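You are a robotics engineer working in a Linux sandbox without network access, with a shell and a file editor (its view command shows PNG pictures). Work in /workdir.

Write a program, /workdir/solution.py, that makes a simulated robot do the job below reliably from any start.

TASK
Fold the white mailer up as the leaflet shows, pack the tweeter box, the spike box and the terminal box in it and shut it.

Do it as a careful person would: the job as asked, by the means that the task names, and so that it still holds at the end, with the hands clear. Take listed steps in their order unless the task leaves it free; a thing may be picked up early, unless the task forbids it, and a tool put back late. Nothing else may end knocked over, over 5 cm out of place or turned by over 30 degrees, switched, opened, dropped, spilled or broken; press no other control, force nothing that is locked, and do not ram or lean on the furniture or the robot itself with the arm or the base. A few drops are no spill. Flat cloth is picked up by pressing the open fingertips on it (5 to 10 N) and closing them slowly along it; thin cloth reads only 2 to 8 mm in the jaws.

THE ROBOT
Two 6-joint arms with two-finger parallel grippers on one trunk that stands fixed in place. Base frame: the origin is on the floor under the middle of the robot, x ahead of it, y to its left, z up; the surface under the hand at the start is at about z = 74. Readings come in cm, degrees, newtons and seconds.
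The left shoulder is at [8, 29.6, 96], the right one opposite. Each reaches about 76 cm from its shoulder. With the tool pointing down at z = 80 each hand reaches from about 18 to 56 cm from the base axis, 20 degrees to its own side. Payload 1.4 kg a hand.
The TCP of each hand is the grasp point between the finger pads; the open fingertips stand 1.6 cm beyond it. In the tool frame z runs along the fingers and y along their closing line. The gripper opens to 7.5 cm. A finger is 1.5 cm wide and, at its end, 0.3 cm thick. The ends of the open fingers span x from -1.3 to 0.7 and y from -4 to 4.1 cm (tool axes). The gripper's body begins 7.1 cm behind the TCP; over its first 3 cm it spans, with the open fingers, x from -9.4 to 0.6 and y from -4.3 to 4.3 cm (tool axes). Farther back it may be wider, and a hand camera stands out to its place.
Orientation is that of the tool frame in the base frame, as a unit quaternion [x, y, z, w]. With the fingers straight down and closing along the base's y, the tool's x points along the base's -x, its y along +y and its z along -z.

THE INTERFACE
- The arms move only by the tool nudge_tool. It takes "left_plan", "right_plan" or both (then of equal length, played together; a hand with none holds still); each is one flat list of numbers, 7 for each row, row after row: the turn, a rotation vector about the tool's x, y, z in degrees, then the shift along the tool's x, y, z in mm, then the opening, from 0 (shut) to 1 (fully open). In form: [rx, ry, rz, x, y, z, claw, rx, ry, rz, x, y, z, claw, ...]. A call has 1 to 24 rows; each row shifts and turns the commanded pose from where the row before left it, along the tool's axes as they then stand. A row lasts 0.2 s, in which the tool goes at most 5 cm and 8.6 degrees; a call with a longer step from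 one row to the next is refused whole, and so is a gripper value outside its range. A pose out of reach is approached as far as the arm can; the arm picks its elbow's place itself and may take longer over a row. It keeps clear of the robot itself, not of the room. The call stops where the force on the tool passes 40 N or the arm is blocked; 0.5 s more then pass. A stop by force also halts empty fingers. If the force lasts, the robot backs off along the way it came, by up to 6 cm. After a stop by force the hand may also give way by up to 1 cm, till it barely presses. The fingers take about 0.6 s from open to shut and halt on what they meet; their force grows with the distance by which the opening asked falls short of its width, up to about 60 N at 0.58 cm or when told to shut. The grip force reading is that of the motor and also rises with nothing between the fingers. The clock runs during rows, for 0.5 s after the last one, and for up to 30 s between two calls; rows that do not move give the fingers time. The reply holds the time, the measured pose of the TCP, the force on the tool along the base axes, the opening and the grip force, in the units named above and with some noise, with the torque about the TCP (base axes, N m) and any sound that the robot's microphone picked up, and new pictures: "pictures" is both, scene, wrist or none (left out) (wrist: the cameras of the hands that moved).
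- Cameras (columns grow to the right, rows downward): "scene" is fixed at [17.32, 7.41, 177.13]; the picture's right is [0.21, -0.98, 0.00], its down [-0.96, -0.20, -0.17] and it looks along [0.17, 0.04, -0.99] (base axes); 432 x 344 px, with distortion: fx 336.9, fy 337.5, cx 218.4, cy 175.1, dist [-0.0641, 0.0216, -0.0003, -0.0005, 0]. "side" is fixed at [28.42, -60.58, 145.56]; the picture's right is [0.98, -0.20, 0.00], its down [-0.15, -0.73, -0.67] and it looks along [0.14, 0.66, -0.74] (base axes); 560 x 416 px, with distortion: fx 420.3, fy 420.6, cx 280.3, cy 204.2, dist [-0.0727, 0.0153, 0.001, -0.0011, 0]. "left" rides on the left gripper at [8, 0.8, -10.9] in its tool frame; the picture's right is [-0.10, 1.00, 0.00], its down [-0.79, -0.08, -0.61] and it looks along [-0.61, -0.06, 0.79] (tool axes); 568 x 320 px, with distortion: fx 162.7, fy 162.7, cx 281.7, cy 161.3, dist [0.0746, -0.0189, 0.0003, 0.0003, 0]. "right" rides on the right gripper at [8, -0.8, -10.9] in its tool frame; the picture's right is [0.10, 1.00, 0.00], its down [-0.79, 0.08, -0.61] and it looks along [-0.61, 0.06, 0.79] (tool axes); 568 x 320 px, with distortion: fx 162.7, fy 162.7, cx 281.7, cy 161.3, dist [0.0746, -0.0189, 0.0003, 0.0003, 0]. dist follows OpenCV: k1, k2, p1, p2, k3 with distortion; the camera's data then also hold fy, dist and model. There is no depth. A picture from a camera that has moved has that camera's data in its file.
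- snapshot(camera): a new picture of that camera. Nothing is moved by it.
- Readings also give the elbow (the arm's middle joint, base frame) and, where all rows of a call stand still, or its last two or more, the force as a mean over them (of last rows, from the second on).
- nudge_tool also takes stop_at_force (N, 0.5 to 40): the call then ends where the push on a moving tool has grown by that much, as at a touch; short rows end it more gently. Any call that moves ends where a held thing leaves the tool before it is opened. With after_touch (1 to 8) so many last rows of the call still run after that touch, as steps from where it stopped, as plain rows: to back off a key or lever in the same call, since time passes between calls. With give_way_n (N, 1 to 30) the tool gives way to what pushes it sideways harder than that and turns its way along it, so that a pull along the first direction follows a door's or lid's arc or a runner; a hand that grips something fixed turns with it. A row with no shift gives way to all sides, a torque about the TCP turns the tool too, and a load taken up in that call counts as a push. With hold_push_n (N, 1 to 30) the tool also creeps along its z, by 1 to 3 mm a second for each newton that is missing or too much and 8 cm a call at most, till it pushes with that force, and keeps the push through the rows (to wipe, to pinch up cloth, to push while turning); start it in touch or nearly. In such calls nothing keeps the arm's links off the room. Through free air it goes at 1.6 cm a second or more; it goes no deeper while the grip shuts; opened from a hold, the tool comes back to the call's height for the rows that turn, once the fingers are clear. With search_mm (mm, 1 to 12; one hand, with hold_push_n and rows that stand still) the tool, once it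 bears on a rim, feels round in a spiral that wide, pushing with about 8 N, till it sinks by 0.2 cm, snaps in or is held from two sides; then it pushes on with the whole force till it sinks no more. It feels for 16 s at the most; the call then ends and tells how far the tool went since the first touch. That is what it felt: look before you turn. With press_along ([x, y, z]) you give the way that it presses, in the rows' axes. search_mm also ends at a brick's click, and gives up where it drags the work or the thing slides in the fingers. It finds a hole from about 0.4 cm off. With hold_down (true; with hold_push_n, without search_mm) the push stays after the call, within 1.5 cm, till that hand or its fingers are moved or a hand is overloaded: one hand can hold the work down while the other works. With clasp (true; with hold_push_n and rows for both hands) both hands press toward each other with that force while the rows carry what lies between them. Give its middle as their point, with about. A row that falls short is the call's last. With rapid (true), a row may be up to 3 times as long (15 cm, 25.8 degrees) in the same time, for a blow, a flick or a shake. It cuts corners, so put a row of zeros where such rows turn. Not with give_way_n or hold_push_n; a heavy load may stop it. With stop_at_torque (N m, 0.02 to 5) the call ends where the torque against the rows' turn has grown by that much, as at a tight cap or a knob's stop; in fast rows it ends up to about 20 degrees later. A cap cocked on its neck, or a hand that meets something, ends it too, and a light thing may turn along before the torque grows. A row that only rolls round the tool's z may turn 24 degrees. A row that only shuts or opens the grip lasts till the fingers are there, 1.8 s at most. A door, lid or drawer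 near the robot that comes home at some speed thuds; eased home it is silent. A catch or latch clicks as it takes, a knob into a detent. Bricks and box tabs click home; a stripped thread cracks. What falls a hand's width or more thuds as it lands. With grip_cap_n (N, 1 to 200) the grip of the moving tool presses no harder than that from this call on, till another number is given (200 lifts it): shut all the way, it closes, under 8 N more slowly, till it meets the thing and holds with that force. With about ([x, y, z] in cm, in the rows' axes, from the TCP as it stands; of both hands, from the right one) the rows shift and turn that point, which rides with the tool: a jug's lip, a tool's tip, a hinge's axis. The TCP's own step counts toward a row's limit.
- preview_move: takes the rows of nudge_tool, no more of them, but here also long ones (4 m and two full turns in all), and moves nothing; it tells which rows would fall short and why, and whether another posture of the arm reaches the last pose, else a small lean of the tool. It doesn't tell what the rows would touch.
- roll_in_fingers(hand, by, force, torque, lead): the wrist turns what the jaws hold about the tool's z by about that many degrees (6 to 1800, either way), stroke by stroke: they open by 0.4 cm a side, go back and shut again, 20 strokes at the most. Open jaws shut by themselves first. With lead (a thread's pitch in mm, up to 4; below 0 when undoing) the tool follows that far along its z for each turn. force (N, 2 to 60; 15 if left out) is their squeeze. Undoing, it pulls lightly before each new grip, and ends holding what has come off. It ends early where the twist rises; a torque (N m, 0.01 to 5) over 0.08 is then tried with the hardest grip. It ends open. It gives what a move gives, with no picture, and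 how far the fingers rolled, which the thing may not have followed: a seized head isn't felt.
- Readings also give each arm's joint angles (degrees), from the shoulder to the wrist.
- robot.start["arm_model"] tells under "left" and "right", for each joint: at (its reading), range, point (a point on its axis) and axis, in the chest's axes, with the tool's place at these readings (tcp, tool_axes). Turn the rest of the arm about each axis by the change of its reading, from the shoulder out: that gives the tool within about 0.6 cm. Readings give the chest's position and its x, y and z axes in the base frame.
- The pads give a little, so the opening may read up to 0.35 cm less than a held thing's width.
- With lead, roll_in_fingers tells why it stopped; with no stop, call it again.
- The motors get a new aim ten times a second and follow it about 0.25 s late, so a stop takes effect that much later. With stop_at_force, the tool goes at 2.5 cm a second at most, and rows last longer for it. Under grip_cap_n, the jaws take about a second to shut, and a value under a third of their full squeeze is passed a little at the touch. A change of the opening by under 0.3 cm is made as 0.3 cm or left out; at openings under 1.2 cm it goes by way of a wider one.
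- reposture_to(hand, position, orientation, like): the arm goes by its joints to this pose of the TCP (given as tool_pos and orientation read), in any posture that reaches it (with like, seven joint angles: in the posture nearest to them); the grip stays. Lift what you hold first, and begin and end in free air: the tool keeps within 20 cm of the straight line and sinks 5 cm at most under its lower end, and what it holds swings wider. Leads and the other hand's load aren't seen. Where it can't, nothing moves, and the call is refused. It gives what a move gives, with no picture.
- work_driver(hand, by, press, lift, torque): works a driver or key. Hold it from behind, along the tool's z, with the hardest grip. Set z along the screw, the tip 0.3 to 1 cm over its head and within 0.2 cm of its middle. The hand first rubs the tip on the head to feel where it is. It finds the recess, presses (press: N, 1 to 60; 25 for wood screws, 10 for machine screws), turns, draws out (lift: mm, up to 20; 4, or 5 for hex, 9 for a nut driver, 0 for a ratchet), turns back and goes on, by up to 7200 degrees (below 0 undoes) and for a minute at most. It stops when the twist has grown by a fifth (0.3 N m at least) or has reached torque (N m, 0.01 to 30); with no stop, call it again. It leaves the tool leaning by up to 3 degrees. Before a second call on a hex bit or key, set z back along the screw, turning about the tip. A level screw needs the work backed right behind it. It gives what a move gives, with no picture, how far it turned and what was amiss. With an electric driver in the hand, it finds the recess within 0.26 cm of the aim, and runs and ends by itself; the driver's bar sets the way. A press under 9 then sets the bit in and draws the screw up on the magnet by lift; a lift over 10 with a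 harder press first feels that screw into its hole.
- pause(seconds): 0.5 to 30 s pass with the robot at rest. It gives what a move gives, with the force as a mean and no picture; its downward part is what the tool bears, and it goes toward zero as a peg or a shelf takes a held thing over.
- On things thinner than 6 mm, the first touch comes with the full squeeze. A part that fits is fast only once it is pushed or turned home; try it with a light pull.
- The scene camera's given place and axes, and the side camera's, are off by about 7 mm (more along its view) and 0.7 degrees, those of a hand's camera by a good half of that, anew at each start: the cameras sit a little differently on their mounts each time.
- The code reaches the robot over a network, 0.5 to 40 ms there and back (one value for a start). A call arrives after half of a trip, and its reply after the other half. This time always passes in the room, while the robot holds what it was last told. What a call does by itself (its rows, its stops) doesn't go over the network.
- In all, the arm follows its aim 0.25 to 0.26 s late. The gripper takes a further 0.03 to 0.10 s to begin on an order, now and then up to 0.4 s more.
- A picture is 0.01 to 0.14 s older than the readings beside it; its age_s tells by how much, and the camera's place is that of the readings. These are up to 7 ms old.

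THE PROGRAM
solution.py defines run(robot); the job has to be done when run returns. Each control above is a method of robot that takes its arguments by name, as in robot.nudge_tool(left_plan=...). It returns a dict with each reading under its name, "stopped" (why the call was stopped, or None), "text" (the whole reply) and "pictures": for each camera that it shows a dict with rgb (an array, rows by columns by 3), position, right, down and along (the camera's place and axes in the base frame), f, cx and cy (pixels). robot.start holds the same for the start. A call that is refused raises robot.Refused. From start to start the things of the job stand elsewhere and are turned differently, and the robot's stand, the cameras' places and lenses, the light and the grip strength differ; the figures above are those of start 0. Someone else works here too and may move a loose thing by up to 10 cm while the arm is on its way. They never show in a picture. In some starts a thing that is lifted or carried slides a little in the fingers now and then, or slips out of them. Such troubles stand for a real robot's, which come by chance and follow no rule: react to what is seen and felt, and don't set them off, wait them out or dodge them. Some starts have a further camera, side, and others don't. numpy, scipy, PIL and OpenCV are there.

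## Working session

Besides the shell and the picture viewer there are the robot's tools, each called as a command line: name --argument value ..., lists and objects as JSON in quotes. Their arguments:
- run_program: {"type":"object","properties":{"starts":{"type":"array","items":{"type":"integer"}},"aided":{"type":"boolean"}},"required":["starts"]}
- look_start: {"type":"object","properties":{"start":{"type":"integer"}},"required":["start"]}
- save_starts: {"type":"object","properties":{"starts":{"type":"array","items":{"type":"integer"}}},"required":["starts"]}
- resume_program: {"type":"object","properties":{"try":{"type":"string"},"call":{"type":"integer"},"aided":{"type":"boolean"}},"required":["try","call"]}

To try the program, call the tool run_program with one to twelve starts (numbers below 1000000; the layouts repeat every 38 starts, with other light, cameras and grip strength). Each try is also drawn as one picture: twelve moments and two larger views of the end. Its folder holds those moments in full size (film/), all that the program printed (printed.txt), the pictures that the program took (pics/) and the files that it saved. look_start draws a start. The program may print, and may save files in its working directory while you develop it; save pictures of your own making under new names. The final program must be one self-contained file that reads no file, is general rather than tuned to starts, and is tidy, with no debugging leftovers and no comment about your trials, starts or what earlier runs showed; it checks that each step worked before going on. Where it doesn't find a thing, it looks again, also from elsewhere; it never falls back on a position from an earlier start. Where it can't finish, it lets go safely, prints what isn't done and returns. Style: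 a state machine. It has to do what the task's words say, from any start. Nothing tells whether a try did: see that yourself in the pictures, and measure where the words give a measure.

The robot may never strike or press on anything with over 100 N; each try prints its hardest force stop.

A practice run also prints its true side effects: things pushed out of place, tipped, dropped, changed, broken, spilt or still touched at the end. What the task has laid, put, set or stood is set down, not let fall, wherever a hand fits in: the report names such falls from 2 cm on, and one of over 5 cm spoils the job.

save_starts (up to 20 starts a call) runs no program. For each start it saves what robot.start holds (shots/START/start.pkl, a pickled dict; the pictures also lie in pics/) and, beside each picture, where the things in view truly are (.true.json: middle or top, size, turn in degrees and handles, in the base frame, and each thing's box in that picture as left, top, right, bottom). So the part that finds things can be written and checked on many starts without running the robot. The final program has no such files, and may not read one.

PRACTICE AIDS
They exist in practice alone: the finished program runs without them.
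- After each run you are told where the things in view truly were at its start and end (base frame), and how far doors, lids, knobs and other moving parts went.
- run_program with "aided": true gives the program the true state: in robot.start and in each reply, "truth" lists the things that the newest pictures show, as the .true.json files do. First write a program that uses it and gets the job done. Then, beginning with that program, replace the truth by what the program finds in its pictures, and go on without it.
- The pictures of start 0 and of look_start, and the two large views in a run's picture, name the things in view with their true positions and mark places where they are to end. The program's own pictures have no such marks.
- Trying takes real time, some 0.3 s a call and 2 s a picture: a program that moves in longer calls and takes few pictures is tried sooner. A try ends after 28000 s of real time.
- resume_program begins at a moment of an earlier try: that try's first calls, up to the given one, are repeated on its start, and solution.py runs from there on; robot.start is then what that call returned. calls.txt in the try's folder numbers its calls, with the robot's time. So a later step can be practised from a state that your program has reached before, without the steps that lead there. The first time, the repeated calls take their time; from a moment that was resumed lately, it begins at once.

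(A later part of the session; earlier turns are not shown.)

```bash
cd /workdir; cat src/kin.py src/mailer.py src/rig.py
```

```text
import math
import re
from collections import Counter
from itertools import islice
import numpy as np
import cv2
from scipy.optimize import least_squares
from scipy.spatial.transform import Rotation as Rot

X, Y, Z = np.eye(3)
HANDS = ("left", "right")


def unit(v):
    v = np.asarray(v, float)
    return v / np.linalg.norm(v)


def turn(axis, degrees):
    """Rotation matrix about an axis."""
    return cv2.Rodrigues(unit(axis) * math.radians(degrees))[0]


def rotvec(R):
    return Rot.from_matrix(R).as_rotvec()


def frame(R=None, p=None):
    T = np.eye(4)
    if R is not None:
        T[:3, :3] = R
    if p is not None:
        T[:3, 3] = p
    return T


def inverse(T):
    return frame(T[:3, :3].T, -T[:3, :3].T @ T[:3, 3])


def apply(T, points):
    return np.asarray(points, float) @ T[:3, :3].T + T[:3, 3]


def hinge(point, axis, degrees):
    R = turn(axis, degrees)
    return frame(R, np.asarray(point, float) - R @ np.asarray(point, float))


def twist(x, about=(0, 0, 0)):
    """Small rigid motion: rotation vector x[:3] (radians) about a point, then shift x[3:]."""
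    R = cv2.Rodrigues(np.array(x[:3], float))[0]
    return frame(R, np.asarray(about, float) - R @ np.asarray(about, float) + x[3:6])


def blend(A, B, s):
    R = A[:3, :3] @ cv2.Rodrigues(rotvec(A[:3, :3].T @ B[:3, :3]) * s)[0]
    return frame(R, A[:3, 3] + s * (B[:3, 3] - A[:3, 3]))


def gap(A, B):
    """Distance (cm) and angle (degrees) between two poses."""
    cos = (np.trace(A[:3, :3].T @ B[:3, :3]) - 1) / 2
    return np.linalg.norm(A[:3, 3] - B[:3, 3]), math.degrees(math.acos(max(-1.0, min(1.0, cos))))


def aimed(z, x):
    """Tool orientation with the fingers along z and the camera's side toward x."""
    z = unit(z)
    x = unit(np.asarray(x, float) - z * (z @ np.asarray(x, float)))
    return np.column_stack([x, np.cross(z, x), z])


def wrap(degrees):
    return (degrees + 180.0) % 360.0 - 180.0


class Kinematics:
    """Forward and inverse kinematics of one arm, from the model that the robot gives."""
    USED = [0, 1, 3, 4, 5, 6]
    HAND = 13
    STIFFNESS = np.array([75.0, 75.0, 75.0, 11.0, 11.0, 11.0])

    def __init__(self, model, chest):
        self.at = np.array(model["at"], float)[self.USED]
        self.range = np.array(model["range"], float)[self.USED]
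        self.points = apply(chest, np.array(model["point"])[self.USED])
        self.axes = np.array([unit(a) for a in np.array(model["axis"])[self.USED] @ chest[:3, :3].T])
        tool = Rot.from_matrix(np.array(model["tool_axes"]).T).as_matrix()
        self.tool = chest @ frame(tool, model["tcp"])
        p, a = self.points, self.axes
        wrist = p[5] + a[5] * ((p[4] - p[5]) @ a[5])
        self.wrist_in_tool = apply(inverse(self.tool), wrist)
        out = np.cross(a[1], Z)
        self.heading = math.degrees(math.atan2(out[1], out[0]))
        self.shoulder_out = (p[1] - p[0]) @ out
        self.lengths, self.slopes = [], []
        for v in (p[2] - p[1], p[3] - p[2], wrist - p[3]):
            self.lengths.append(math.hypot(v @ out, v[2]))
            self.slopes.append(math.degrees(math.atan2(v[2], v @ out)))
        self.swing_sign = 1.0 if a[4] @ out > 0 else -1.0

    def links(self, q):
        """The motion of each link away from the model's own posture."""
        T, out = np.eye(4), []
        for point, axis, change in zip(self.points, self.axes, q - self.at):
            T = T @ hinge(point, axis, change)
            out.append(T)
        return out

    def forward(self, q):
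        return self.links(q)[-1] @ self.tool

    def loaded(self, T, force, point):
        """The command under which the soft joints let the tool rest at T while it pushes at a point with a force."""
        q = self.solve(T)[0]
        L = self.links(q)
        torque = [np.cross(link[:3, :3] @ axis, point - apply(link, at)) @ force / 100
                  for link, axis, at in zip(L, self.axes, self.points)]
        return self.forward(q + np.degrees(torque / self.STIFFNESS)) @ inverse(L[-1] @ self.tool) @ T

    def spheres(self, T):
        """Centres and radii of spheres that roughly fill the hand (the first HAND of them) and the arm."""
        L, p = self.links(self.solve(T)[0]), self.points
        wrist, swing = apply(T, self.wrist_in_tool), apply(L[3], p[4])
        shoulder, elbow, pitch = apply(L[0], p[1]), apply(L[1], p[2]), apply(L[2], p[3])
        parts = [(apply(T, [[0, 0, 0.6], [-1.2, 0, -1.6], [4, 0, -11.8]]), 1.0),
                 (apply(T, [[-2.4, 0, -4], [8.3, 0, -11.3]]), 2.4),
                 (apply(T, [[x, y, -7.2] for x in (-7.2, -4.4, -1.6) for y in (-2.2, 2.2)]), 2.3),
                 (apply(T, [[-4.4, 0, -10.5], [-4.4, 0, -13.5]]), 3.0),
                 (np.linspace(wrist, wrist + 1.45 * (swing - wrist), 3), 4.3), (np.linspace(pitch, swing, 3), 4.5),
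                 (np.linspace(elbow, pitch, 8), 3.3), (np.linspace(shoulder, elbow, 7), 4.7)]
        return np.vstack([c for c, _ in parts]), np.concatenate([[r] * len(c) for c, r in parts])

    def eased(self, T, margin=3.0):
        """The pose turned about its point by as little as keeps the wrist's joints off their limits."""
        place, x = T[:3, 3] + T[:3, 2], T[:3, 0]
        for _ in range(8):
            q = self.solve(T)[0]
            held = np.r_[q[:3], np.clip(q, self.range[:, 0] + margin, self.range[:, 1] - margin)[3:]]
            if np.abs(held - q).max() < 0.3:
                break
            R = (self.forward(held) @ inverse(self.forward(q)) @ T)[:3, :3]
            R = aimed(R[:, 2], x) if held[5] == q[5] else R
            T, x = frame(R, place - R[:, 2]), R[:, 0]
        return T

    def solve(self, T):
        """Joint angles for a tool pose and their least margin to a limit (degrees; below 0 out of reach)."""
        wrist = apply(T, self.wrist_in_tool)
        d = wrist - self.points[0]
        heading = math.atan2(d[1], d[0])
        out = np.array([math.cos(heading), math.sin(heading), 0.0])
        side = np.array([-out[1], out[0], 0.0])
        z = T[:3, 2]
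        slope = math.atan2(z[2], z @ out)
        if slope > math.pi / 2:
            slope -= 2 * math.pi
        a, b, c = self.lengths
        r = d @ out - self.shoulder_out - c * math.cos(slope)
        h = wrist[2] - self.points[1][2] - c * math.sin(slope)
        reach = math.hypot(r, h)
        short = max(reach - (a + b), 0.0)
        reach = min(max(reach, 3.0), a + b)
        base = math.atan2(h, r)
        upper = base + math.acos(min(1.0, (a * a + reach * reach - b * b) / (2 * a * reach)))
        fore = base - math.acos(min(1.0, (b * b + reach * reach - a * a) / (2 * b * reach)))
        d1, d2, d3 = (s0 - math.degrees(s) for s0, s in zip(self.slopes, (upper, fore, slope)))
        q = self.at.copy()
        q[0] += wrap(math.degrees(heading) - self.heading) * self.axes[0][2]
        q[1:4] += d1, d2 - d1, d3 - d2
        q[4] = 90.0 + self.swing_sign * math.degrees(math.asin(max(-1.0, min(1.0, z @ side))))
        swing_axis = np.cross(out * math.cos(slope) + Z * math.sin(slope), side)
        q[5] = math.degrees(math.atan2(-swing_axis @ T[:3, 1], -swing_axis @ T[:3, 0])) * self.swing_sign
        margin = min((q - self.range[:, 0]).min(), (self.range[:, 1] - q).min())
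        return q, margin - 5 * short


CARD = 0.3
SIDES = {"left": -1, "right": 1}


def blank_panels():
    """The flat blank, in cm about the middle of its base, y toward the lid: parent, hinge point, way out, outline."""
    def across(half, y0, y1):
        return [(-half, y0), (half, y0), (half, y1), (-half, y1)]

    tuck = [(8.7, 24.66), (8.7, 29.0), (8.45, 30.05), (7.5, 31.03), (6.4, 31.3)]
    panels = {
        "base": (None, None, None, across(10.33, -5.9, 5.9)),
        "front": ("base", (0, -5.9), -Y, across(9.99, -13.15, -5.9)),
        "back": ("base", (0, 5.9), Y, across(9.99, 5.9, 13.22)),
        "lid": ("back", (0, 13.22), Y, across(9.22, 13.22, 24.66)),
        "tuck": ("lid", (0, 24.66), Y, tuck + [(-x, y) for x, y in tuck[::-1]]),
    }
    ear = [(9.99, 6.15), (15.35, 6.15), (15.35, 11.35), (12.8, 12.8), (9.99, 12.95)]
    right = {
        "front ear": ("front", (9.99, -9.6), [(x, -y) for x, y in ear[::-1]]),
        "back ear": ("back", (9.99, 9.6), ear),
        "outer": ("base", (10.33, 0), [(10.33, -6.02), (17.63, -6.02), (17.63, 6.02), (10.33, 6.02)]),
        "top": ("outer", (17.63, 0), [(17.63, -6.02), (18.31, -5.6), (18.31, 5.6), (17.63, 6.02)]),
        "inner": ("top", (18.31, 0), [(18.31, -5.6), (25.3, -5.3), (25.3, 5.3), (18.31, 5.6)]),
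        "wing": ("lid", (9.22, 18.8), [(9.22, 13.5), (10.9, 13.96), (12.2, 14.6), (13.55, 15.8), (15.5, 18.3),
                                      (15.5, 21.7), (9.22, 23.95)]),
    }
    for side, s in SIDES.items():
        for name, (parent, (px, py), outline) in right.items():
            parent = f"{side} {parent}" if parent in right else parent
            panels[f"{side} {name}"] = (parent, (s * px, py), s * X, [(s * x, y) for x, y in outline[::s]])
    return panels


PANELS = blank_panels()
OUTLINES = {name: np.array([(x, y, CARD / 2) for x, y in panel[3]]) for name, panel in PANELS.items()}
CORNERS = np.vstack(list(OUTLINES.values()))


def panel_frames(folds):
    """For fold angles (degrees, 0 flat), the motion that takes each panel from the flat blank to its place."""
    frames = {}
    for name, (parent, point, out, _) in PANELS.items():
        if parent is None:
            frames[name] = np.eye(4)
        elif folds.get(name):
            frames[name] = frames[parent] @ hinge((*point, CARD / 2), np.cross(out, Z), folds[name])
        else:
            frames[name] = frames[parent]
    return frames


def depth_inside(outline, points):
    """How far points lie inside a convex outline (below 0 outside)."""
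    a = outline[:, :2]
    edge = np.roll(a, -1, 0) - a
    inward = np.c_[-edge[:, 1], edge[:, 0]] / np.linalg.norm(edge, axis=1)[:, None]
    return (np.asarray(points)[..., :2] @ inward.T - (a * inward).sum(1)).min(-1)


JAWS = 7.5
TIP = 1.6


class Trouble(Exception):
    """A step that did not work."""


def tip_at(point, R, corner=(0.0, 0.0)):
    """Tool pose that puts a point of the fingers' end (x, y in the tool) at a place."""
    return frame(R, np.asarray(point, float) - R @ [corner[0], corner[1], TIP])


def standing(point, R):
    """Tool pose in which the shut fingers stand on a level surface at a place."""
    return tip_at(point, R, (0.6 if R[2, 0] < -0.02 else -0.8 if R[2, 0] > 0.02 else 0.0,
                             -0.3 * np.clip(R[2, 1] / 0.02, -1, 1)))


def shifted(T, x=0.0, y=0.0, z=0.0):
    return frame(T[:3, :3], T[:3, 3] + [x, y, z])


def leaning(toward, degrees):
    """Direction of fingers that point down and, by so many degrees, toward a level direction."""
    return unit(toward) * math.sin(math.radians(degrees)) - Z * math.cos(math.radians(degrees))


class Arm:
    def __init__(self, name, start, chest):
        self.name = name
        self.kin = Kinematics(start["arm_model"][name], chest)
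        self.errors = ArmErrors(self.kin)
        self.note(start)
        self.aim = self.reading
        self.claw = min(1.0, self.opening / JAWS)

    def note(self, reply):
        if self.name + "_tool_pos" in reply:
            self.reading = frame(Rot.from_quat(reply[self.name + "_orientation"]).as_matrix(), reply[self.name + "_tool_pos"])
            self.force = np.array(reply[self.name + "_force"], float)
            self.opening = reply[self.name + "_opening"]

    def margin(self, T):
        return self.kin.solve(T)[1]

    def body_clearance(self, T):
        """How far hand and wrist keep from the robot's plate and from the arm's own foot."""
        centres, radii = (a[:self.kin.HAND + 6] for a in self.kin.spheres(T))
        foot = self.kin.points[0]
        plate = np.maximum(centres[:, 0] - foot[0] - 10.0, centres[:, 2] - foot[2] + 5.0)
        return (np.minimum(plate, np.linalg.norm((centres - foot)[:, :2], axis=1) - 7.0) - radii).min()

    def outward(self, point):
        """The level direction from the arm's foot to a place."""
        return unit((np.asarray(point, float) - self.kin.points[0]) * [1, 1, 0])


class Rig:
    """Moves the arms. Poses are true ones, given in the frame `self.work`; a number in a way sets the opening (cm)."""
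    ROWS = 24

    def __init__(self, robot):
        self.robot = robot
        chest = frame(np.array(robot.start["chest axes"], float).T, robot.start["chest position"])
        self.arms = {hand: Arm(hand, robot.start, chest) for hand in HANDS}
        self.work = np.eye(4)

    def call(self, control, **arguments):
        reply = getattr(self.robot, control)(**arguments)
        for arm in self.arms.values():
            arm.note(reply)
        return reply

    def pose(self, hand):
        arm = self.arms[hand]
        return inverse(self.work) @ arm.errors.true(arm.reading)

    def aim(self, hand):
        arm = self.arms[hand]
        return inverse(self.work) @ arm.errors.true(arm.aim)

    def tip(self, hand):
        return apply(self.pose(hand), [0, 0, TIP])

    def lag(self, hand):
        """How far the soft arm stays behind its aim."""
        return self.aim(hand)[:3, 3] - self.pose(hand)[:3, 3]

    def force(self, hand):
        return self.work[:3, :3].T @ self.arms[hand].force

    def as_read(self, hand, T):
        return self.arms[hand].errors.read(self.work @ T)

    def pushing(self, hand, T, force, corner=(0.0, 0.0)):
        """The aim that makes the fingers' end, or another point of the tool, push with a force (N) at T."""
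        T = self.work @ T
        aim = self.arms[hand].kin.loaded(T, self.work[:3, :3] @ force, apply(T, [*corner, TIP][:3]))
        return inverse(self.work) @ aim

    def arms_gap(self, left, right):
        (a, ra), (b, rb) = (self.arms[hand].kin.spheres(self.work @ T) for hand, T in zip(HANDS, (left, right)))
        return (np.linalg.norm(a[:, None] - b, axis=2) - ra[:, None] - rb).min()

    def rows(self, hand, way, step, swing):
        """Cuts a way into rows of aim and claw. A pair of pose and opening changes both together."""
        arm = self.arms[hand]
        T, claw, out = arm.aim, arm.claw, []
        for item in way if isinstance(way, list) else [way]:
            goal, opening = item if isinstance(item, tuple) else (item, None) if np.ndim(item) else (None, item)
            T1 = T if goal is None else arm.kin.eased(self.as_read(hand, goal))
            claw1 = claw if opening is None else min(1.0, max(0.0, opening / JAWS))
            distance, angle = gap(T, T1)
            n = max(1, math.ceil(distance / step), math.ceil(angle / swing))
            late = goal is not None
            out += [(blend(T, T1, k / n), claw + (claw1 - claw) * (k - late) / n) for k in range(1, n + 1)]
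            T, claw = T1, claw1
        return out if out[-1][1] == claw else out + [(T, claw)]

    def send(self, plans, options):
        """One call with as many of the rows as fit in; gives the reply and how many of them are done."""
        numbers, owners = {hand: [] for hand in plans}, []
        for k, goals in enumerate(zip(*plans.values())):
            starts = [self.arms[hand].aim for hand in plans]
            gaps = [gap(A, T) for A, (T, _) in zip(starts, goals)]
            n = max(max(1, math.ceil(distance / 4.9), math.ceil(angle / 8.5)) for distance, angle in gaps)
            if owners and len(owners) + n > self.ROWS:
                break
            owners += [k] * n
            for hand, A, (T, claw) in zip(plans, starts, goals):
                arm = self.arms[hand]
                for i in range(1, n + 1):
                    D = inverse(arm.aim) @ blend(A, T, i / n)
                    numbers[hand] += [float(v) for v in (*np.degrees(rotvec(D[:3, :3])), *(10 * D[:3, 3]), claw)]
                    arm.aim, arm.claw = blend(A, T, i / n), claw
        reply = self.call("nudge_tool", **{hand + "_plan": plan for hand, plan in numbers.items()}, **options)
        if not reply["stopped"]:
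            return reply, owners[-1] + 1
        for arm in self.arms.values():
            arm.aim = arm.reading
        row = re.search(r"stopped in row (\d+)", reply["text"])
        return reply, owners[int(row.group(1)) - 1 if row else -1]

    def play(self, plans, carrying=False, **options):
        """Plays rows. Card that slides out from between the fingers ends a call; the rest is then taken up again."""
        count = max(len(plan) for plan in plans.values())
        plans = {hand: plan + plan[-1:] * (count - len(plan)) for hand, plan in plans.items()}
        resting = {hand: (arm.aim, arm.claw) for hand, arm in self.arms.items() if hand not in plans}
        slips = 0
        while count:
            reply, done = self.send(plans, options)
            count -= done
            plans = {hand: plan[done:] for hand, plan in plans.items()}
            if reply["stopped"]:
                slips += 1
                if carrying or slips > 4 or "held thing left" not in reply["stopped"]:
                    break
                plans.update({hand: [row] * count for hand, row in resting.items()})
        return reply

    def move(self, ways, step=3.0, swing=7.0, **options):
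        return self.play({hand: self.rows(hand, way, step, swing) for hand, way in ways.items()}, **options)

    def swing_rows(self, hand, goals, opening):
        """Rows through free air that go evenly in the joints from pose to pose."""
        arm = self.arms[hand]
        T, fine = arm.aim, []
        for goal in goals:
            T1 = arm.kin.eased(self.as_read(hand, goal))
            q0, q1 = arm.kin.solve(T)[0], arm.kin.solve(T1)[0]
            rest0, rest1 = inverse(arm.kin.forward(q0)) @ T, inverse(arm.kin.forward(q1)) @ T1
            n = max(2, math.ceil(np.abs(q1 - q0).max() / 1.5))
            for k in range(1, n + 1):
                P = arm.kin.forward(q0 + (q1 - q0) * k / n) @ blend(rest0, rest1, k / n)
                P[2, 3] = max(P[2, 3], T[2, 3] + (T1[2, 3] - T[2, 3]) * k / n - 0.5)
                fine.append(P)
            T = T1
        poses, last = [], arm.aim
        for P, following in zip(fine, fine[1:]):
            distance, angle = gap(last, following)
            if distance > 4.2 or angle > 8.4:
                poses.append(P)
                last = P
        claw = arm.claw if opening is None else min(1.0, opening / JAWS)
        return [(P, claw) for P in poses + [T]]

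    def travel(self, goals, opening=None):
        """Takes the hands through free air by way of the given poses."""
        for hand in goals:
            arm = self.arms[hand]
            if gap(arm.aim, arm.reading)[0] > 1.2:
                arm.aim = frame(arm.aim[:3, :3], arm.reading[:3, 3])
        reply = self.play({hand: self.swing_rows(hand, way if isinstance(way, list) else [way], opening)
                           for hand, way in goals.items()})
        if reply["stopped"]:
            raise Trouble("an arm met something on its way")
        return reply

    def settle(self, hand, T, tries=2, within=0.1, axes=(1, 1, 1)):
        """Makes up for what the soft arm falls short of a place."""
        for _ in range(tries):
            miss = (T[:3, 3] - self.pose(hand)[:3, 3]) * axes
            if np.linalg.norm(miss) < within:
                break
            self.move({hand: shifted(self.aim(hand), *miss)})
```

```bash
cd /workdir; cat src/fold.py src/lid.py
```

```text
HAND_AT = {side_sign: hand for hand, side_sign in SIDES.items()}
PALM = (0.3, 0.0, -7.1)
REST = frame(aimed(leaning(X, 10), -X), [35, 29, 95])


def cos_sin(degrees):
    return math.cos(math.radians(degrees)), math.sin(math.radians(degrees))


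def rest(rig, *hands, by_way_of=()):
    """Takes hands, shut, to where they are clear of the mailer and their cameras see it."""
    rig.travel({hand: [*by_way_of, inverse(rig.work) @ mirrored(REST, hand)] for hand in hands}, 0)


def lift_off(rig, hand, height):
    here = rig.pose(hand)
    rig.move({hand: [here, shifted(here, z=height)]}, step=2)


def hold(rig, hand, T, force):
    """Sets shut fingers down at a pose and leaves them pushing there with a force."""
    rig.move({hand: shifted(T, z=0.8)}, step=1.5)
    rig.settle(hand, shifted(T, z=0.8), 1, 0.3)
    lag = rig.lag(hand) * [1, 1, 0]
    rig.move({hand: [shifted(T, *lag), shifted(rig.pushing(hand, T, force), *lag)]}, step=0.6)


def hold_base(rig, hand, x, y, R, force, by_way_of=()):
    T = standing([x, y, CARD], R)
    rig.travel({hand: [*by_way_of, shifted(T, z=4)]}, 0)
    hold(rig, hand, T, force)


class Crease:
    """A fold line through a point, and the flap that turns up about it."""

    def __init__(self, x, y, out, length):
        self.point, self.out, self.length = np.array([x, y, CARD / 2]), out, length

    def along(self, angle):
        return np.dot(cos_sin(angle), [self.out, Z])

    def ahead(self, angle):
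        return self.along(angle + 90)

    def at(self, angle, radius, off):
        return self.point + self.along(angle) * radius + self.ahead(angle) * off


def pry(rig, hand, crease, camera_side, press, lift, top, tilt=13.0, give=0.0, opening=JAWS):
    """Lifts a flat flap by pressing one fingertip against its cut edge; gives the height at which the table was felt."""
    def turned(angle):
        return aimed(leaning(-crease.out, tilt - give * angle), camera_side)

    corner = (0, np.sign(turned(0)[:, 1] @ crease.out) * opening / 2)

    def at_edge(angle, beyond=0.0):
        return tip_at(crease.at(angle, crease.length + beyond, -0.1), turned(angle), corner)

    before = at_edge(0, 1.2)
    rig.travel({hand: [shifted(before, z=8), shifted(before, z=4)]}, opening)
    rig.move({hand: shifted(before, z=1)}, step=1.5)
    rig.settle(hand, shifted(before, z=1), 1, 0.2)
    lag = np.minimum(rig.lag(hand), [9, 9, 0])
    pressed = rig.pushing(hand, at_edge(0, -0.5), -crease.out * max(press, 7) - 2 * Z, corner)
    rig.move({hand: [shifted(before, *lag - 0.5 * Z), shifted(pressed, *lag)]}, step=0.5)
    off = np.clip(apply(rig.pose(hand), [*corner, TIP]) - crease.at(0, crease.length, -0.1), -0.8, 0.8)
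    forces = {a: -crease.along(a) * press + crease.ahead(a) * (min(1.2, a - 2) + lift * min(1, a / 16)) for a in range(0, top + 1, 5)}
    rig.move({hand: [shifted(rig.pushing(hand, at_edge(a), force, corner), *off) for a, force in forces.items()]}, step=0.7)
    here = rig.pose(hand)
    rig.move({hand: [here, shifted(here, *crease.along(top) * 2.2)]}, step=1.2)
    return off[2]


def pry_front(rig, n):
    """With the blank lying across (n: the side its lid is on), raises the front wall enough for a finger."""
    holder, hand = HAND_AT[n], HAND_AT[-n]
    hold_base(rig, holder, 3 * n, 3.5, aimed(leaning(-Y - 0.2 * n * X, 28), n * X), -27 * Z - 5 * Y)
    felt = pry(rig, hand, Crease(3 * n, -5.9, -Y, 7.25), n * X, 13, 3.2, 45)
    lift_off(rig, holder, 4)
    rest(rig, *HANDS)
    return felt


def hold_for_back(rig, n):
    hold_base(rig, HAND_AT[-n], 3 * n, -2.8, aimed(leaning(Y, 38), n * X), -25 * Z + 4 * Y)


def pry_back(rig, n):
    """Raises back wall, lid and tuck together by the tuck's edge."""
    hold_for_back(rig, n)
    felt = pry(rig, HAND_AT[n], Crease(3 * n, 12.6, Y, 18.7), n * X, 10, 1.1, 40, give=0.5)
    lift_off(rig, HAND_AT[-n], 4)
    rest(rig, *HANDS)
    return felt


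def fold_back(rig, n, felt, raised):
    """Gets a finger under the lid, raises it, then breaks the back wall's crease far over so that it stays upright."""
    hand, crease = HAND_AT[n], Crease(3 * n, 5.9, Y, 7.3)

    def at(y, z, lean):
        return tip_at([3 * n, y, z + felt], aimed(leaning(-Y, lean), n * X))

    def behind(angle, radius=5.5):
        return at(*crease.at(angle, radius, -0.3)[1:], np.interp(angle, [0, 30, 60, 90, 160], [50, 64, 66, 55, 30]))

    hold_for_back(rig, n)
    if not raised:
        rig.travel({hand: [behind(20, 33), behind(8, 29.5)]}, 0)
        rig.move({hand: [behind(2.5, 27), behind(3, 23.5)]}, step=1.5)
        rig.move({hand: [behind(a, 22.5) for a in range(10, 111, 10)] + [behind(a, 21) for a in range(95, 49, -15)]}, step=3.5)
    else:
        rig.travel({hand: at(30, 9, 60)}, 0)
    rig.move({hand: [at(22, 8, 64), at(17, 4, 66)]}, step=3.5)
    rig.move({hand: [at(10.8, 2.7, 66), behind(45, 5.2), behind(58, 5.2)]}, step=1.5)
    rig.move({hand: [rig.pushing(hand, behind(a), crease.ahead(a) * np.interp(a, [60, 80, 130, 150, 160], [1.5, 3.5, 5, 18, 24]))
                     for a in range(70, 161, 10)]}, step=1.2)
    rig.call("pause", seconds=4)
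    rig.move({hand: [behind(a) for a in range(150, 69, -20)] + [shifted(behind(70), y=7)]}, step=2)
    lift_off(rig, HAND_AT[-n], 4)
    rest(rig, hand, by_way_of=[at(28, 9, 55)])
    rest(rig, HAND_AT[-n])


def round_the_lid(n):
    """A way from the lid's side of the blank to above its base."""
    return [standing([14 * n, 16, 23], aimed(leaning(-n * X - Y, 35), n * X)),
            standing([14 * n, 3, 23], aimed(leaning(-n * X, 20), n * X)), standing([4 * n, 0.5, 14], aimed(-Z, n * X))]


def fold_front(rig, n, felt):
    """Breaks the front wall's crease; the holding hand makes room on the way and stays above the base."""
    holder, hand, crease = HAND_AT[n], HAND_AT[-n], Crease(3 * n, -5.9, -Y, 7.25)

    def behind(angle, radius=5.3):
        R = aimed(leaning(Y, np.interp(angle, [0, 90, 160], [52, 58, 42])), n * X)
        return tip_at(crease.at(angle, radius, -0.3) + felt * Z, R)

    def pushed(angle):
        return rig.pushing(hand, behind(angle), crease.ahead(angle) * np.interp(angle, [130, 150, 160], [3.5, 16, 20]))

    way = round_the_lid(n) if rig.tip(holder)[1] > 10 else []
    hold_base(rig, holder, 3 * n, 2.5, aimed(leaning(-Y, 3), n * X), -20 * Z - 3 * Y, way)
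    rig.travel({hand: [shifted(behind(8, 9), y=-3, z=5), behind(8, 9)]}, 0)
    rig.settle(hand, behind(8, 9), 1)
    rig.move({hand: [behind(9, 5.6)] + [pushed(a) for a in range(20, 141, 10)]}, step=1.2)
    here = rig.pose(holder)
    rig.move({holder: [here, shifted(here, z=6), shifted(here, y=1, z=16)]}, step=2.5)
    rig.move({hand: [pushed(150), pushed(162)]}, step=1)
    rig.call("pause", seconds=3)
    rig.move({hand: [behind(a) for a in range(150, 69, -20)] + [shifted(behind(70), y=-5)]}, step=2)
    rest(rig, hand, by_way_of=[standing([3 * n, -22, 12], aimed(leaning(Y, 30), n * X))])


def slide_by_front_wall(rig, n, front, goal):
    """Takes the mailer by its standing front wall and slides it over the table to a pose."""
    hand, start = HAND_AT[n], rig.work
    grip = tip_at(Crease(5 * n, -5.9, -Y, 7.25).at(front, 4.9, 0), aimed(leaning(-n * X, 15), n * X))
    rig.travel({hand: [shifted(grip, y=2, z=8), shifted(grip, z=4)]}, 4.5)
    rig.move({hand: grip}, step=1.5)
    rig.settle(hand, grip, 1, 0.2)
    rig.move({hand: 0}, grip_cap_n=200)
    held = rig.aim(hand)
    rig.move({hand: [inverse(start) @ blend(start, goal, (1 - cos_sin(a)[0]) / 2) @ held for a in range(9, 181, 9)]}, step=2.5, swing=8)
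    rig.work = goal
    rig.move({hand: 4.5})
    lift_off(rig, hand, 7)
    rest(rig, hand, by_way_of=[shifted(rig.aim(hand), x=12 * n, y=-1, z=4)])


def over_the_tray(s):
    """A way for the hand opposite to side s to above the base."""
    return [standing([-s * 13, -3, 16], aimed(leaning(s * X, 10), -s * X - Y)),
            standing([-s * 4.5, 0, 11], aimed(leaning(s * X, 15), -s * X))]


def hold_for_side(rig, s):
    way = over_the_tray(s)
    hold_base(rig, HAND_AT[-s], -s * 4.5, -0.5, way[-1][:3, :3], -22 * Z + 3 * s * X, way)


def leave_the_tray(rig, s):
    lift_off(rig, HAND_AT[-s], 9)
    rest(rig, HAND_AT[-s], by_way_of=over_the_tray(s)[::-1])


def within_roll(rig, hand, T, limit=114):
    """The pose rolled about the fingers' end by as much as the last joint asks."""
    def roll(pose):
        return rig.arms[hand].kin.solve(rig.as_read(hand, pose))[0][5]

    more = roll(T) - np.clip(roll(T), -limit, limit)
    return min((T @ hinge([0, 0, TIP], Z, k * more) for k in (1, -1)), key=lambda pose: abs(roll(pose))) if more else T


def fold_ear(rig, s, e):
    """Sweeps the ear on side s of the front (e = -1) or back wall (e = 1) inward and pinches it against that wall."""
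    hand, pivot = HAND_AT[s], np.array([s * 9.99, e * 5.9, 2.5])

    def key(angle, outer=None, push=2.0):
        along, ahead = (np.dot(cos_sin(a), [s * X, -e * Y]) for a in (angle, angle + 90))
        point = pivot + along * np.interp(angle, [30, 75, 110, 150], [4.0, 3.6, 3.2, 3.0]) - 0.2 * ahead
        opening = max(0, (np.interp(angle, [110, 150], [7.6, 6.15]) if outer is None else outer) - e * point[1])
        R = aimed(leaning(-s * X, np.interp(angle, [60, 120], [42, 45])), Z)
        T = within_roll(rig, hand, tip_at(point + e * Y * opening / 2, R, (0.3, 0)))
        return rig.pushing(hand, T, ahead * push * np.interp(angle, [120, 150], [1, 0])), opening

    before = shifted(key(-50, push=0)[0], y=e * 2.5)
    rig.travel({hand: shifted(before, x=s * 5.5, z=2.5)}, 0)
    rig.move({hand: before}, step=2)
    rig.move({hand: [key(a) for a in (*range(-50, 101, 15), 112, 124, 136, 148, 160, 160)]}, step=1.2, grip_cap_n=200)
    rig.call("pause", seconds=2)
    rig.move({hand: [key(a, 6.0, 0) for a in (145, 130, 115, 100, 85, 85)]}, step=1.2)
    T, opening = key(80, 7.2, 0)
    rig.move({hand: [(T, opening), shifted(T, x=s * 7, z=2)]}, step=2)


def pry_side(rig, s):
    return pry(rig, HAND_AT[s], Crease(s * 17.3, -2.5, s * X, 7.9), -Y, 8, 1.9, 55, tilt=15, give=0.1, opening=4)


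def roll_side(rig, s, felt):
    """Lifts a side wall with one finger, bends its inner part over the ears and pinches the two parts together."""
    hand = HAND_AT[s]

    def key(out, z, lean, opening, push_out=0.0, push_up=0.0):
        R = turn(X, 8) @ aimed(leaning(-s * X, lean), -Y)
        inner = (0, -np.sign(R[0, 1]) * s * opening / 2)
        return rig.pushing(hand, tip_at([s * out, -2.5, z + felt], R, inner), np.array([s * push_out, 0, push_up]), inner), opening

    rig.travel({hand: [key(29, 8, 35, 0)[0], key(27.5, 4, 45, 0)[0]]}, 0)
    rig.move({hand: [key(27.3, 0.3, 55, 0), key(25, 0.3, 56, 0), key(22.6, 0.4, 56, 0, -1.5), key(21, 2.7, 58, 0, -1, 0.5),
                     key(19.2, 5.7, 60, 0, -1, 0.5), key(16.4, 8.6, 60, 0, -1, 0.5)]}, step=1.5)
    rig.move({hand: [key(13.1, 10.1, 56, 2.5, -1), key(10, 10.4, 48, 6, -1)]}, step=1)
    rig.move({hand: [key(8.2, 10, 44, 6.2, -1, -1), key(7.2, 9.1, 40, 5.6, -1.5, -1.5)]}, step=0.8)
    rig.move({hand: [key(6.7, 7.4, 27, 5, -1, -2), key(7.2, 5.4, 14, 3.8, -0.5, -2), key(8.1, 4.2, 5, 2.5, 0, -2),
                     key(8.4, 3.6, 0, 2.1, 0, -1)]}, step=0.8)
    rig.move({hand: [0] * 4}, grip_cap_n=200)


def lock_side(rig, s, felt):
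    """With the doubled wall between the fingers, presses its top down with the palm; tells whether the tabs clicked."""
    hand, R = HAND_AT[s], turn(X, 38) @ aimed(-Z, -Y)
    x = s * np.clip(s * rig.tip(hand)[0], 9.5, 10.5)

    def palm(z, force=0.0):
        return rig.pushing(hand, frame(R, [x, -2.6, z + felt] - R @ PALM), -Z * force, PALM)

    rig.move({hand: [1.6] * 2 + [palm(9.3), palm(8.2, 3)]}, step=1.2)
    rig.move({hand: [1.02] * 3})
    for force in range(8, 36, 5):
        clicked = "click" in rig.move({hand: palm(8.0, force)}, step=0.8)["text"]
        if clicked or rig.force(hand)[2] > 31:
            break
    clicked |= "click" in rig.move({hand: [1.5] * 5 + [palm(9.5), 4.5, shifted(palm(9.5), z=7.5)]}, step=2)["text"]
    rig.travel({hand: shifted(rig.aim(hand), x=s * 10, y=-2, z=2)})
    return clicked


def lid_frames(lid, tuck=0.0):
    return panel_frames({"back": 90, "lid": lid, "tuck": tuck})


def side_on(s, lean):
    """Fingers that reach in from side s along a flap's faces, in the axes of the flat blank."""
    return aimed(np.dot(cos_sin(lean), [-Y, -s * X]), s * X - Y)


def crease_tuck(rig, s, lid, top=110):
    """Takes the tuck by its faces and bends it over, pushing along the lid so that the lid itself keeps its place."""
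    hand, upright = HAND_AT[s], -16

    def grip(lid_angle, tuck=0.0, back=0.0):
        return lid_frames(lid_angle, tuck)["tuck"] @ tip_at([s * (4.5 + back), 26.5, CARD / 2], side_on(s, 68))

    def bent(lid_angle, tuck, down=9.0, ahead=-1.7):
        F, T = lid_frames(lid_angle)["lid"], grip(lid_angle, tuck)
        on_crease = apply(inverse(T), apply(F, [s * 4.5, 24.66, 0]))
        return shifted(rig.pushing(hand, T, F[:3, :3] @ [0, -down, ahead], on_crease), *lag)

    rig.travel({hand: [grip(lid, back=16), grip(lid, back=8)]}, 5)
    rig.move({hand: grip(lid)}, step=2)
    rig.settle(hand, grip(lid), 2, 0.3)
    lag = rig.lag(hand)
    rig.move({hand: [0] * 2}, grip_cap_n=200)
    rig.move({hand: [bent(lid, 0, 8, 0)] + [bent(lid + (upright - lid) * a / 60, a) for a in range(10, 61, 10)]}, step=1.5)
    rig.move({hand: [bent(upright, a) for a in range(70, 101, 10)]}, step=1.5)
    _, y, z = apply(rig.pose(hand) @ inverse(grip(0)), [0, 5.9, 18.9])
    yielded = np.clip(math.degrees(math.atan2(5.9 - y, z - 7.47)) - upright, -5, 15)
    rig.move({hand: bent(upright, top + yielded)}, step=1.5)
    rig.move({hand: [bent(upright, 90, 8, -1), bent(upright, 75, 6, -0.5), bent(upright, 63, 0, 0)]}, step=1.5)
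    rig.move({hand: [3, 3, shifted(rig.aim(hand), x=s * 10)]}, step=2)
    rest(rig, hand, by_way_of=[shifted(rig.aim(hand), x=s * 8, y=-3)])


def onto_the_goods(s):
    """A way for the hand of side s under the tuck and down on the middle box."""
    def leant(lean, x, y, z):
        return standing([s * (1.2 + x), y, 2.1 + z], turn(Y, s * 8) @ aimed(leaning(Y, lean), -Y))

    return [leant(30, 16, -3.8, 7.9), leant(30, 0, -3.8, 6.7), leant(35, 0, -1.6, 3.4), leant(39.5, 0, 0.5, 0)]


def fold_wing(rig, s, lid):
    """While the other hand holds the packed tray down, sweeps a wing round and pinches it against the lid."""
    hand, holder = HAND_AT[s], HAND_AT[-s]
    F, R = lid_frames(lid + 9)["lid"], side_on(s, 78)

    def key(out, front, back, push=0.0):
        opening = max(0, front - back)
        T = F @ tip_at([s * (9.22 + out), 18.8, CARD / 2 + front - opening / 2], R)
        return rig.pushing(hand, T, F[:3, :3] @ unit([-s * front, 0, out]) * push), opening

    *way, held = onto_the_goods(-s)
    rig.travel({holder: way}, 0)
    hold(rig, holder, held, -15 * Z)
    before = key(3.6, -4, 0)[0]
    rig.travel({hand: [shifted(before, x=s * 9, y=-8), shifted(before, x=s * 7)]}, 0)
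    rig.move({hand: before}, step=2)
    rig.move({hand: [key(3.6, 0, 0, 1), key(3.3, 2.2, -1, 2), key(2.4, 3.5, -2.5, 2), key(0.8, 3.9, -3, 2), key(-1, 3.5, -3, 2),
                     key(-2.3, 2.4, -2, 2), key(-3.1, 1, -1, 1), key(-3.4, 0.1, -0.5), key(-3.4, 0.1, -0.5)]}, step=1.2, grip_cap_n=200)
    rig.call("pause", seconds=1)
    rig.move({hand: [key(-3, 1.2, -1.5), key(-2, 2.6, -2), key(1, 3, -2.5), key(9, 3, -2.5)]}, step=1.5)
    rig.move({holder: [rig.pose(holder)] + [shifted(T, z=0.6) for T in way[::-1]]}, step=2.5)
    rest(rig, *HANDS)


def astride(s, lid, tuck, on_tuck, on_lid=None, tilt=None, opening=None):
    """Pose and opening with one fingertip on the tuck and the other on the lid, so far from their crease, or level with it."""
    F = lid_frames(lid, tuck)
    front = apply(F["tuck"], [s * 1.5, 24.66 + on_tuck, 0])
    back = None if on_lid is None else apply(F["lid"], [s * 1.5, 24.66 - on_lid, 0])
    if tilt is not None:
        across = np.array([0, *cos_sin(tilt)]) * opening
        front, back = (front, front + across) if back is None else (back - across, back)
    line = back - front
    return tip_at((front + back) / 2, turn(line, s * 15) @ aimed(np.cross(line, X), s * X), (0.3, 0)), np.linalg.norm(line)


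def shut_lid(rig, s, lid, tuck):
    """Brings the lid down between two fingers that keep the tuck bent in, steers the tuck behind the front wall and presses."""
    hand, lag = HAND_AT[s], np.zeros(3)

    def follow(*keys, exactly=False):
        way = [astride(s, *key) for key in keys]
        rig.move({hand: [(shifted(T, *lag), opening) for T, opening in way]}, step=1.2)
        if exactly:
            rig.settle(hand, way[-1][0], 2, 0.25)
            lag[:] = rig.aim(hand)[:3, 3] - way[-1][0][:3, 3]

    first = (lid, tuck, 5, None, 5, JAWS)
    above = astride(s, *first)[0]
    rig.travel({hand: [shifted(above, x=s * 14, y=-2, z=3), shifted(above, z=2.5)]}, JAWS)
    rig.settle(hand, shifted(above, z=2), 1, 0.3)
    follow(first, (lid + 6, (tuck + 103) / 2, 5, None, -2, JAWS), (lid + 9, 103, 5, None, -8, JAWS),
           (5, 105, 4.8, 2.3), (18, 105, 4.8, 3.6), (32, 105, 4.8, 5), (46, 106, 4.8, 6), exactly=True)
    follow((55, 107, 4.5, 6), (65, 103, 3.5, 6), exactly=True)
    follow((67, 100, 4, 6, 2, 6.6), (71, 100, 4, 6, -10, JAWS))
    follow((80, 90, 4, 5.7, -12, JAWS))
    home = shifted(astride(s, 90, 90, 4, 5.5, -12, JAWS)[0], *lag)
    rig.move({hand: [home, rig.pushing(hand, home, -12 * Z)]}, step=1.2)
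    rig.call("pause", seconds=2)
    lift_off(rig, hand, 10)
    rest(rig, hand, by_way_of=[shifted(rig.aim(hand), x=s * 14, z=2)])
```

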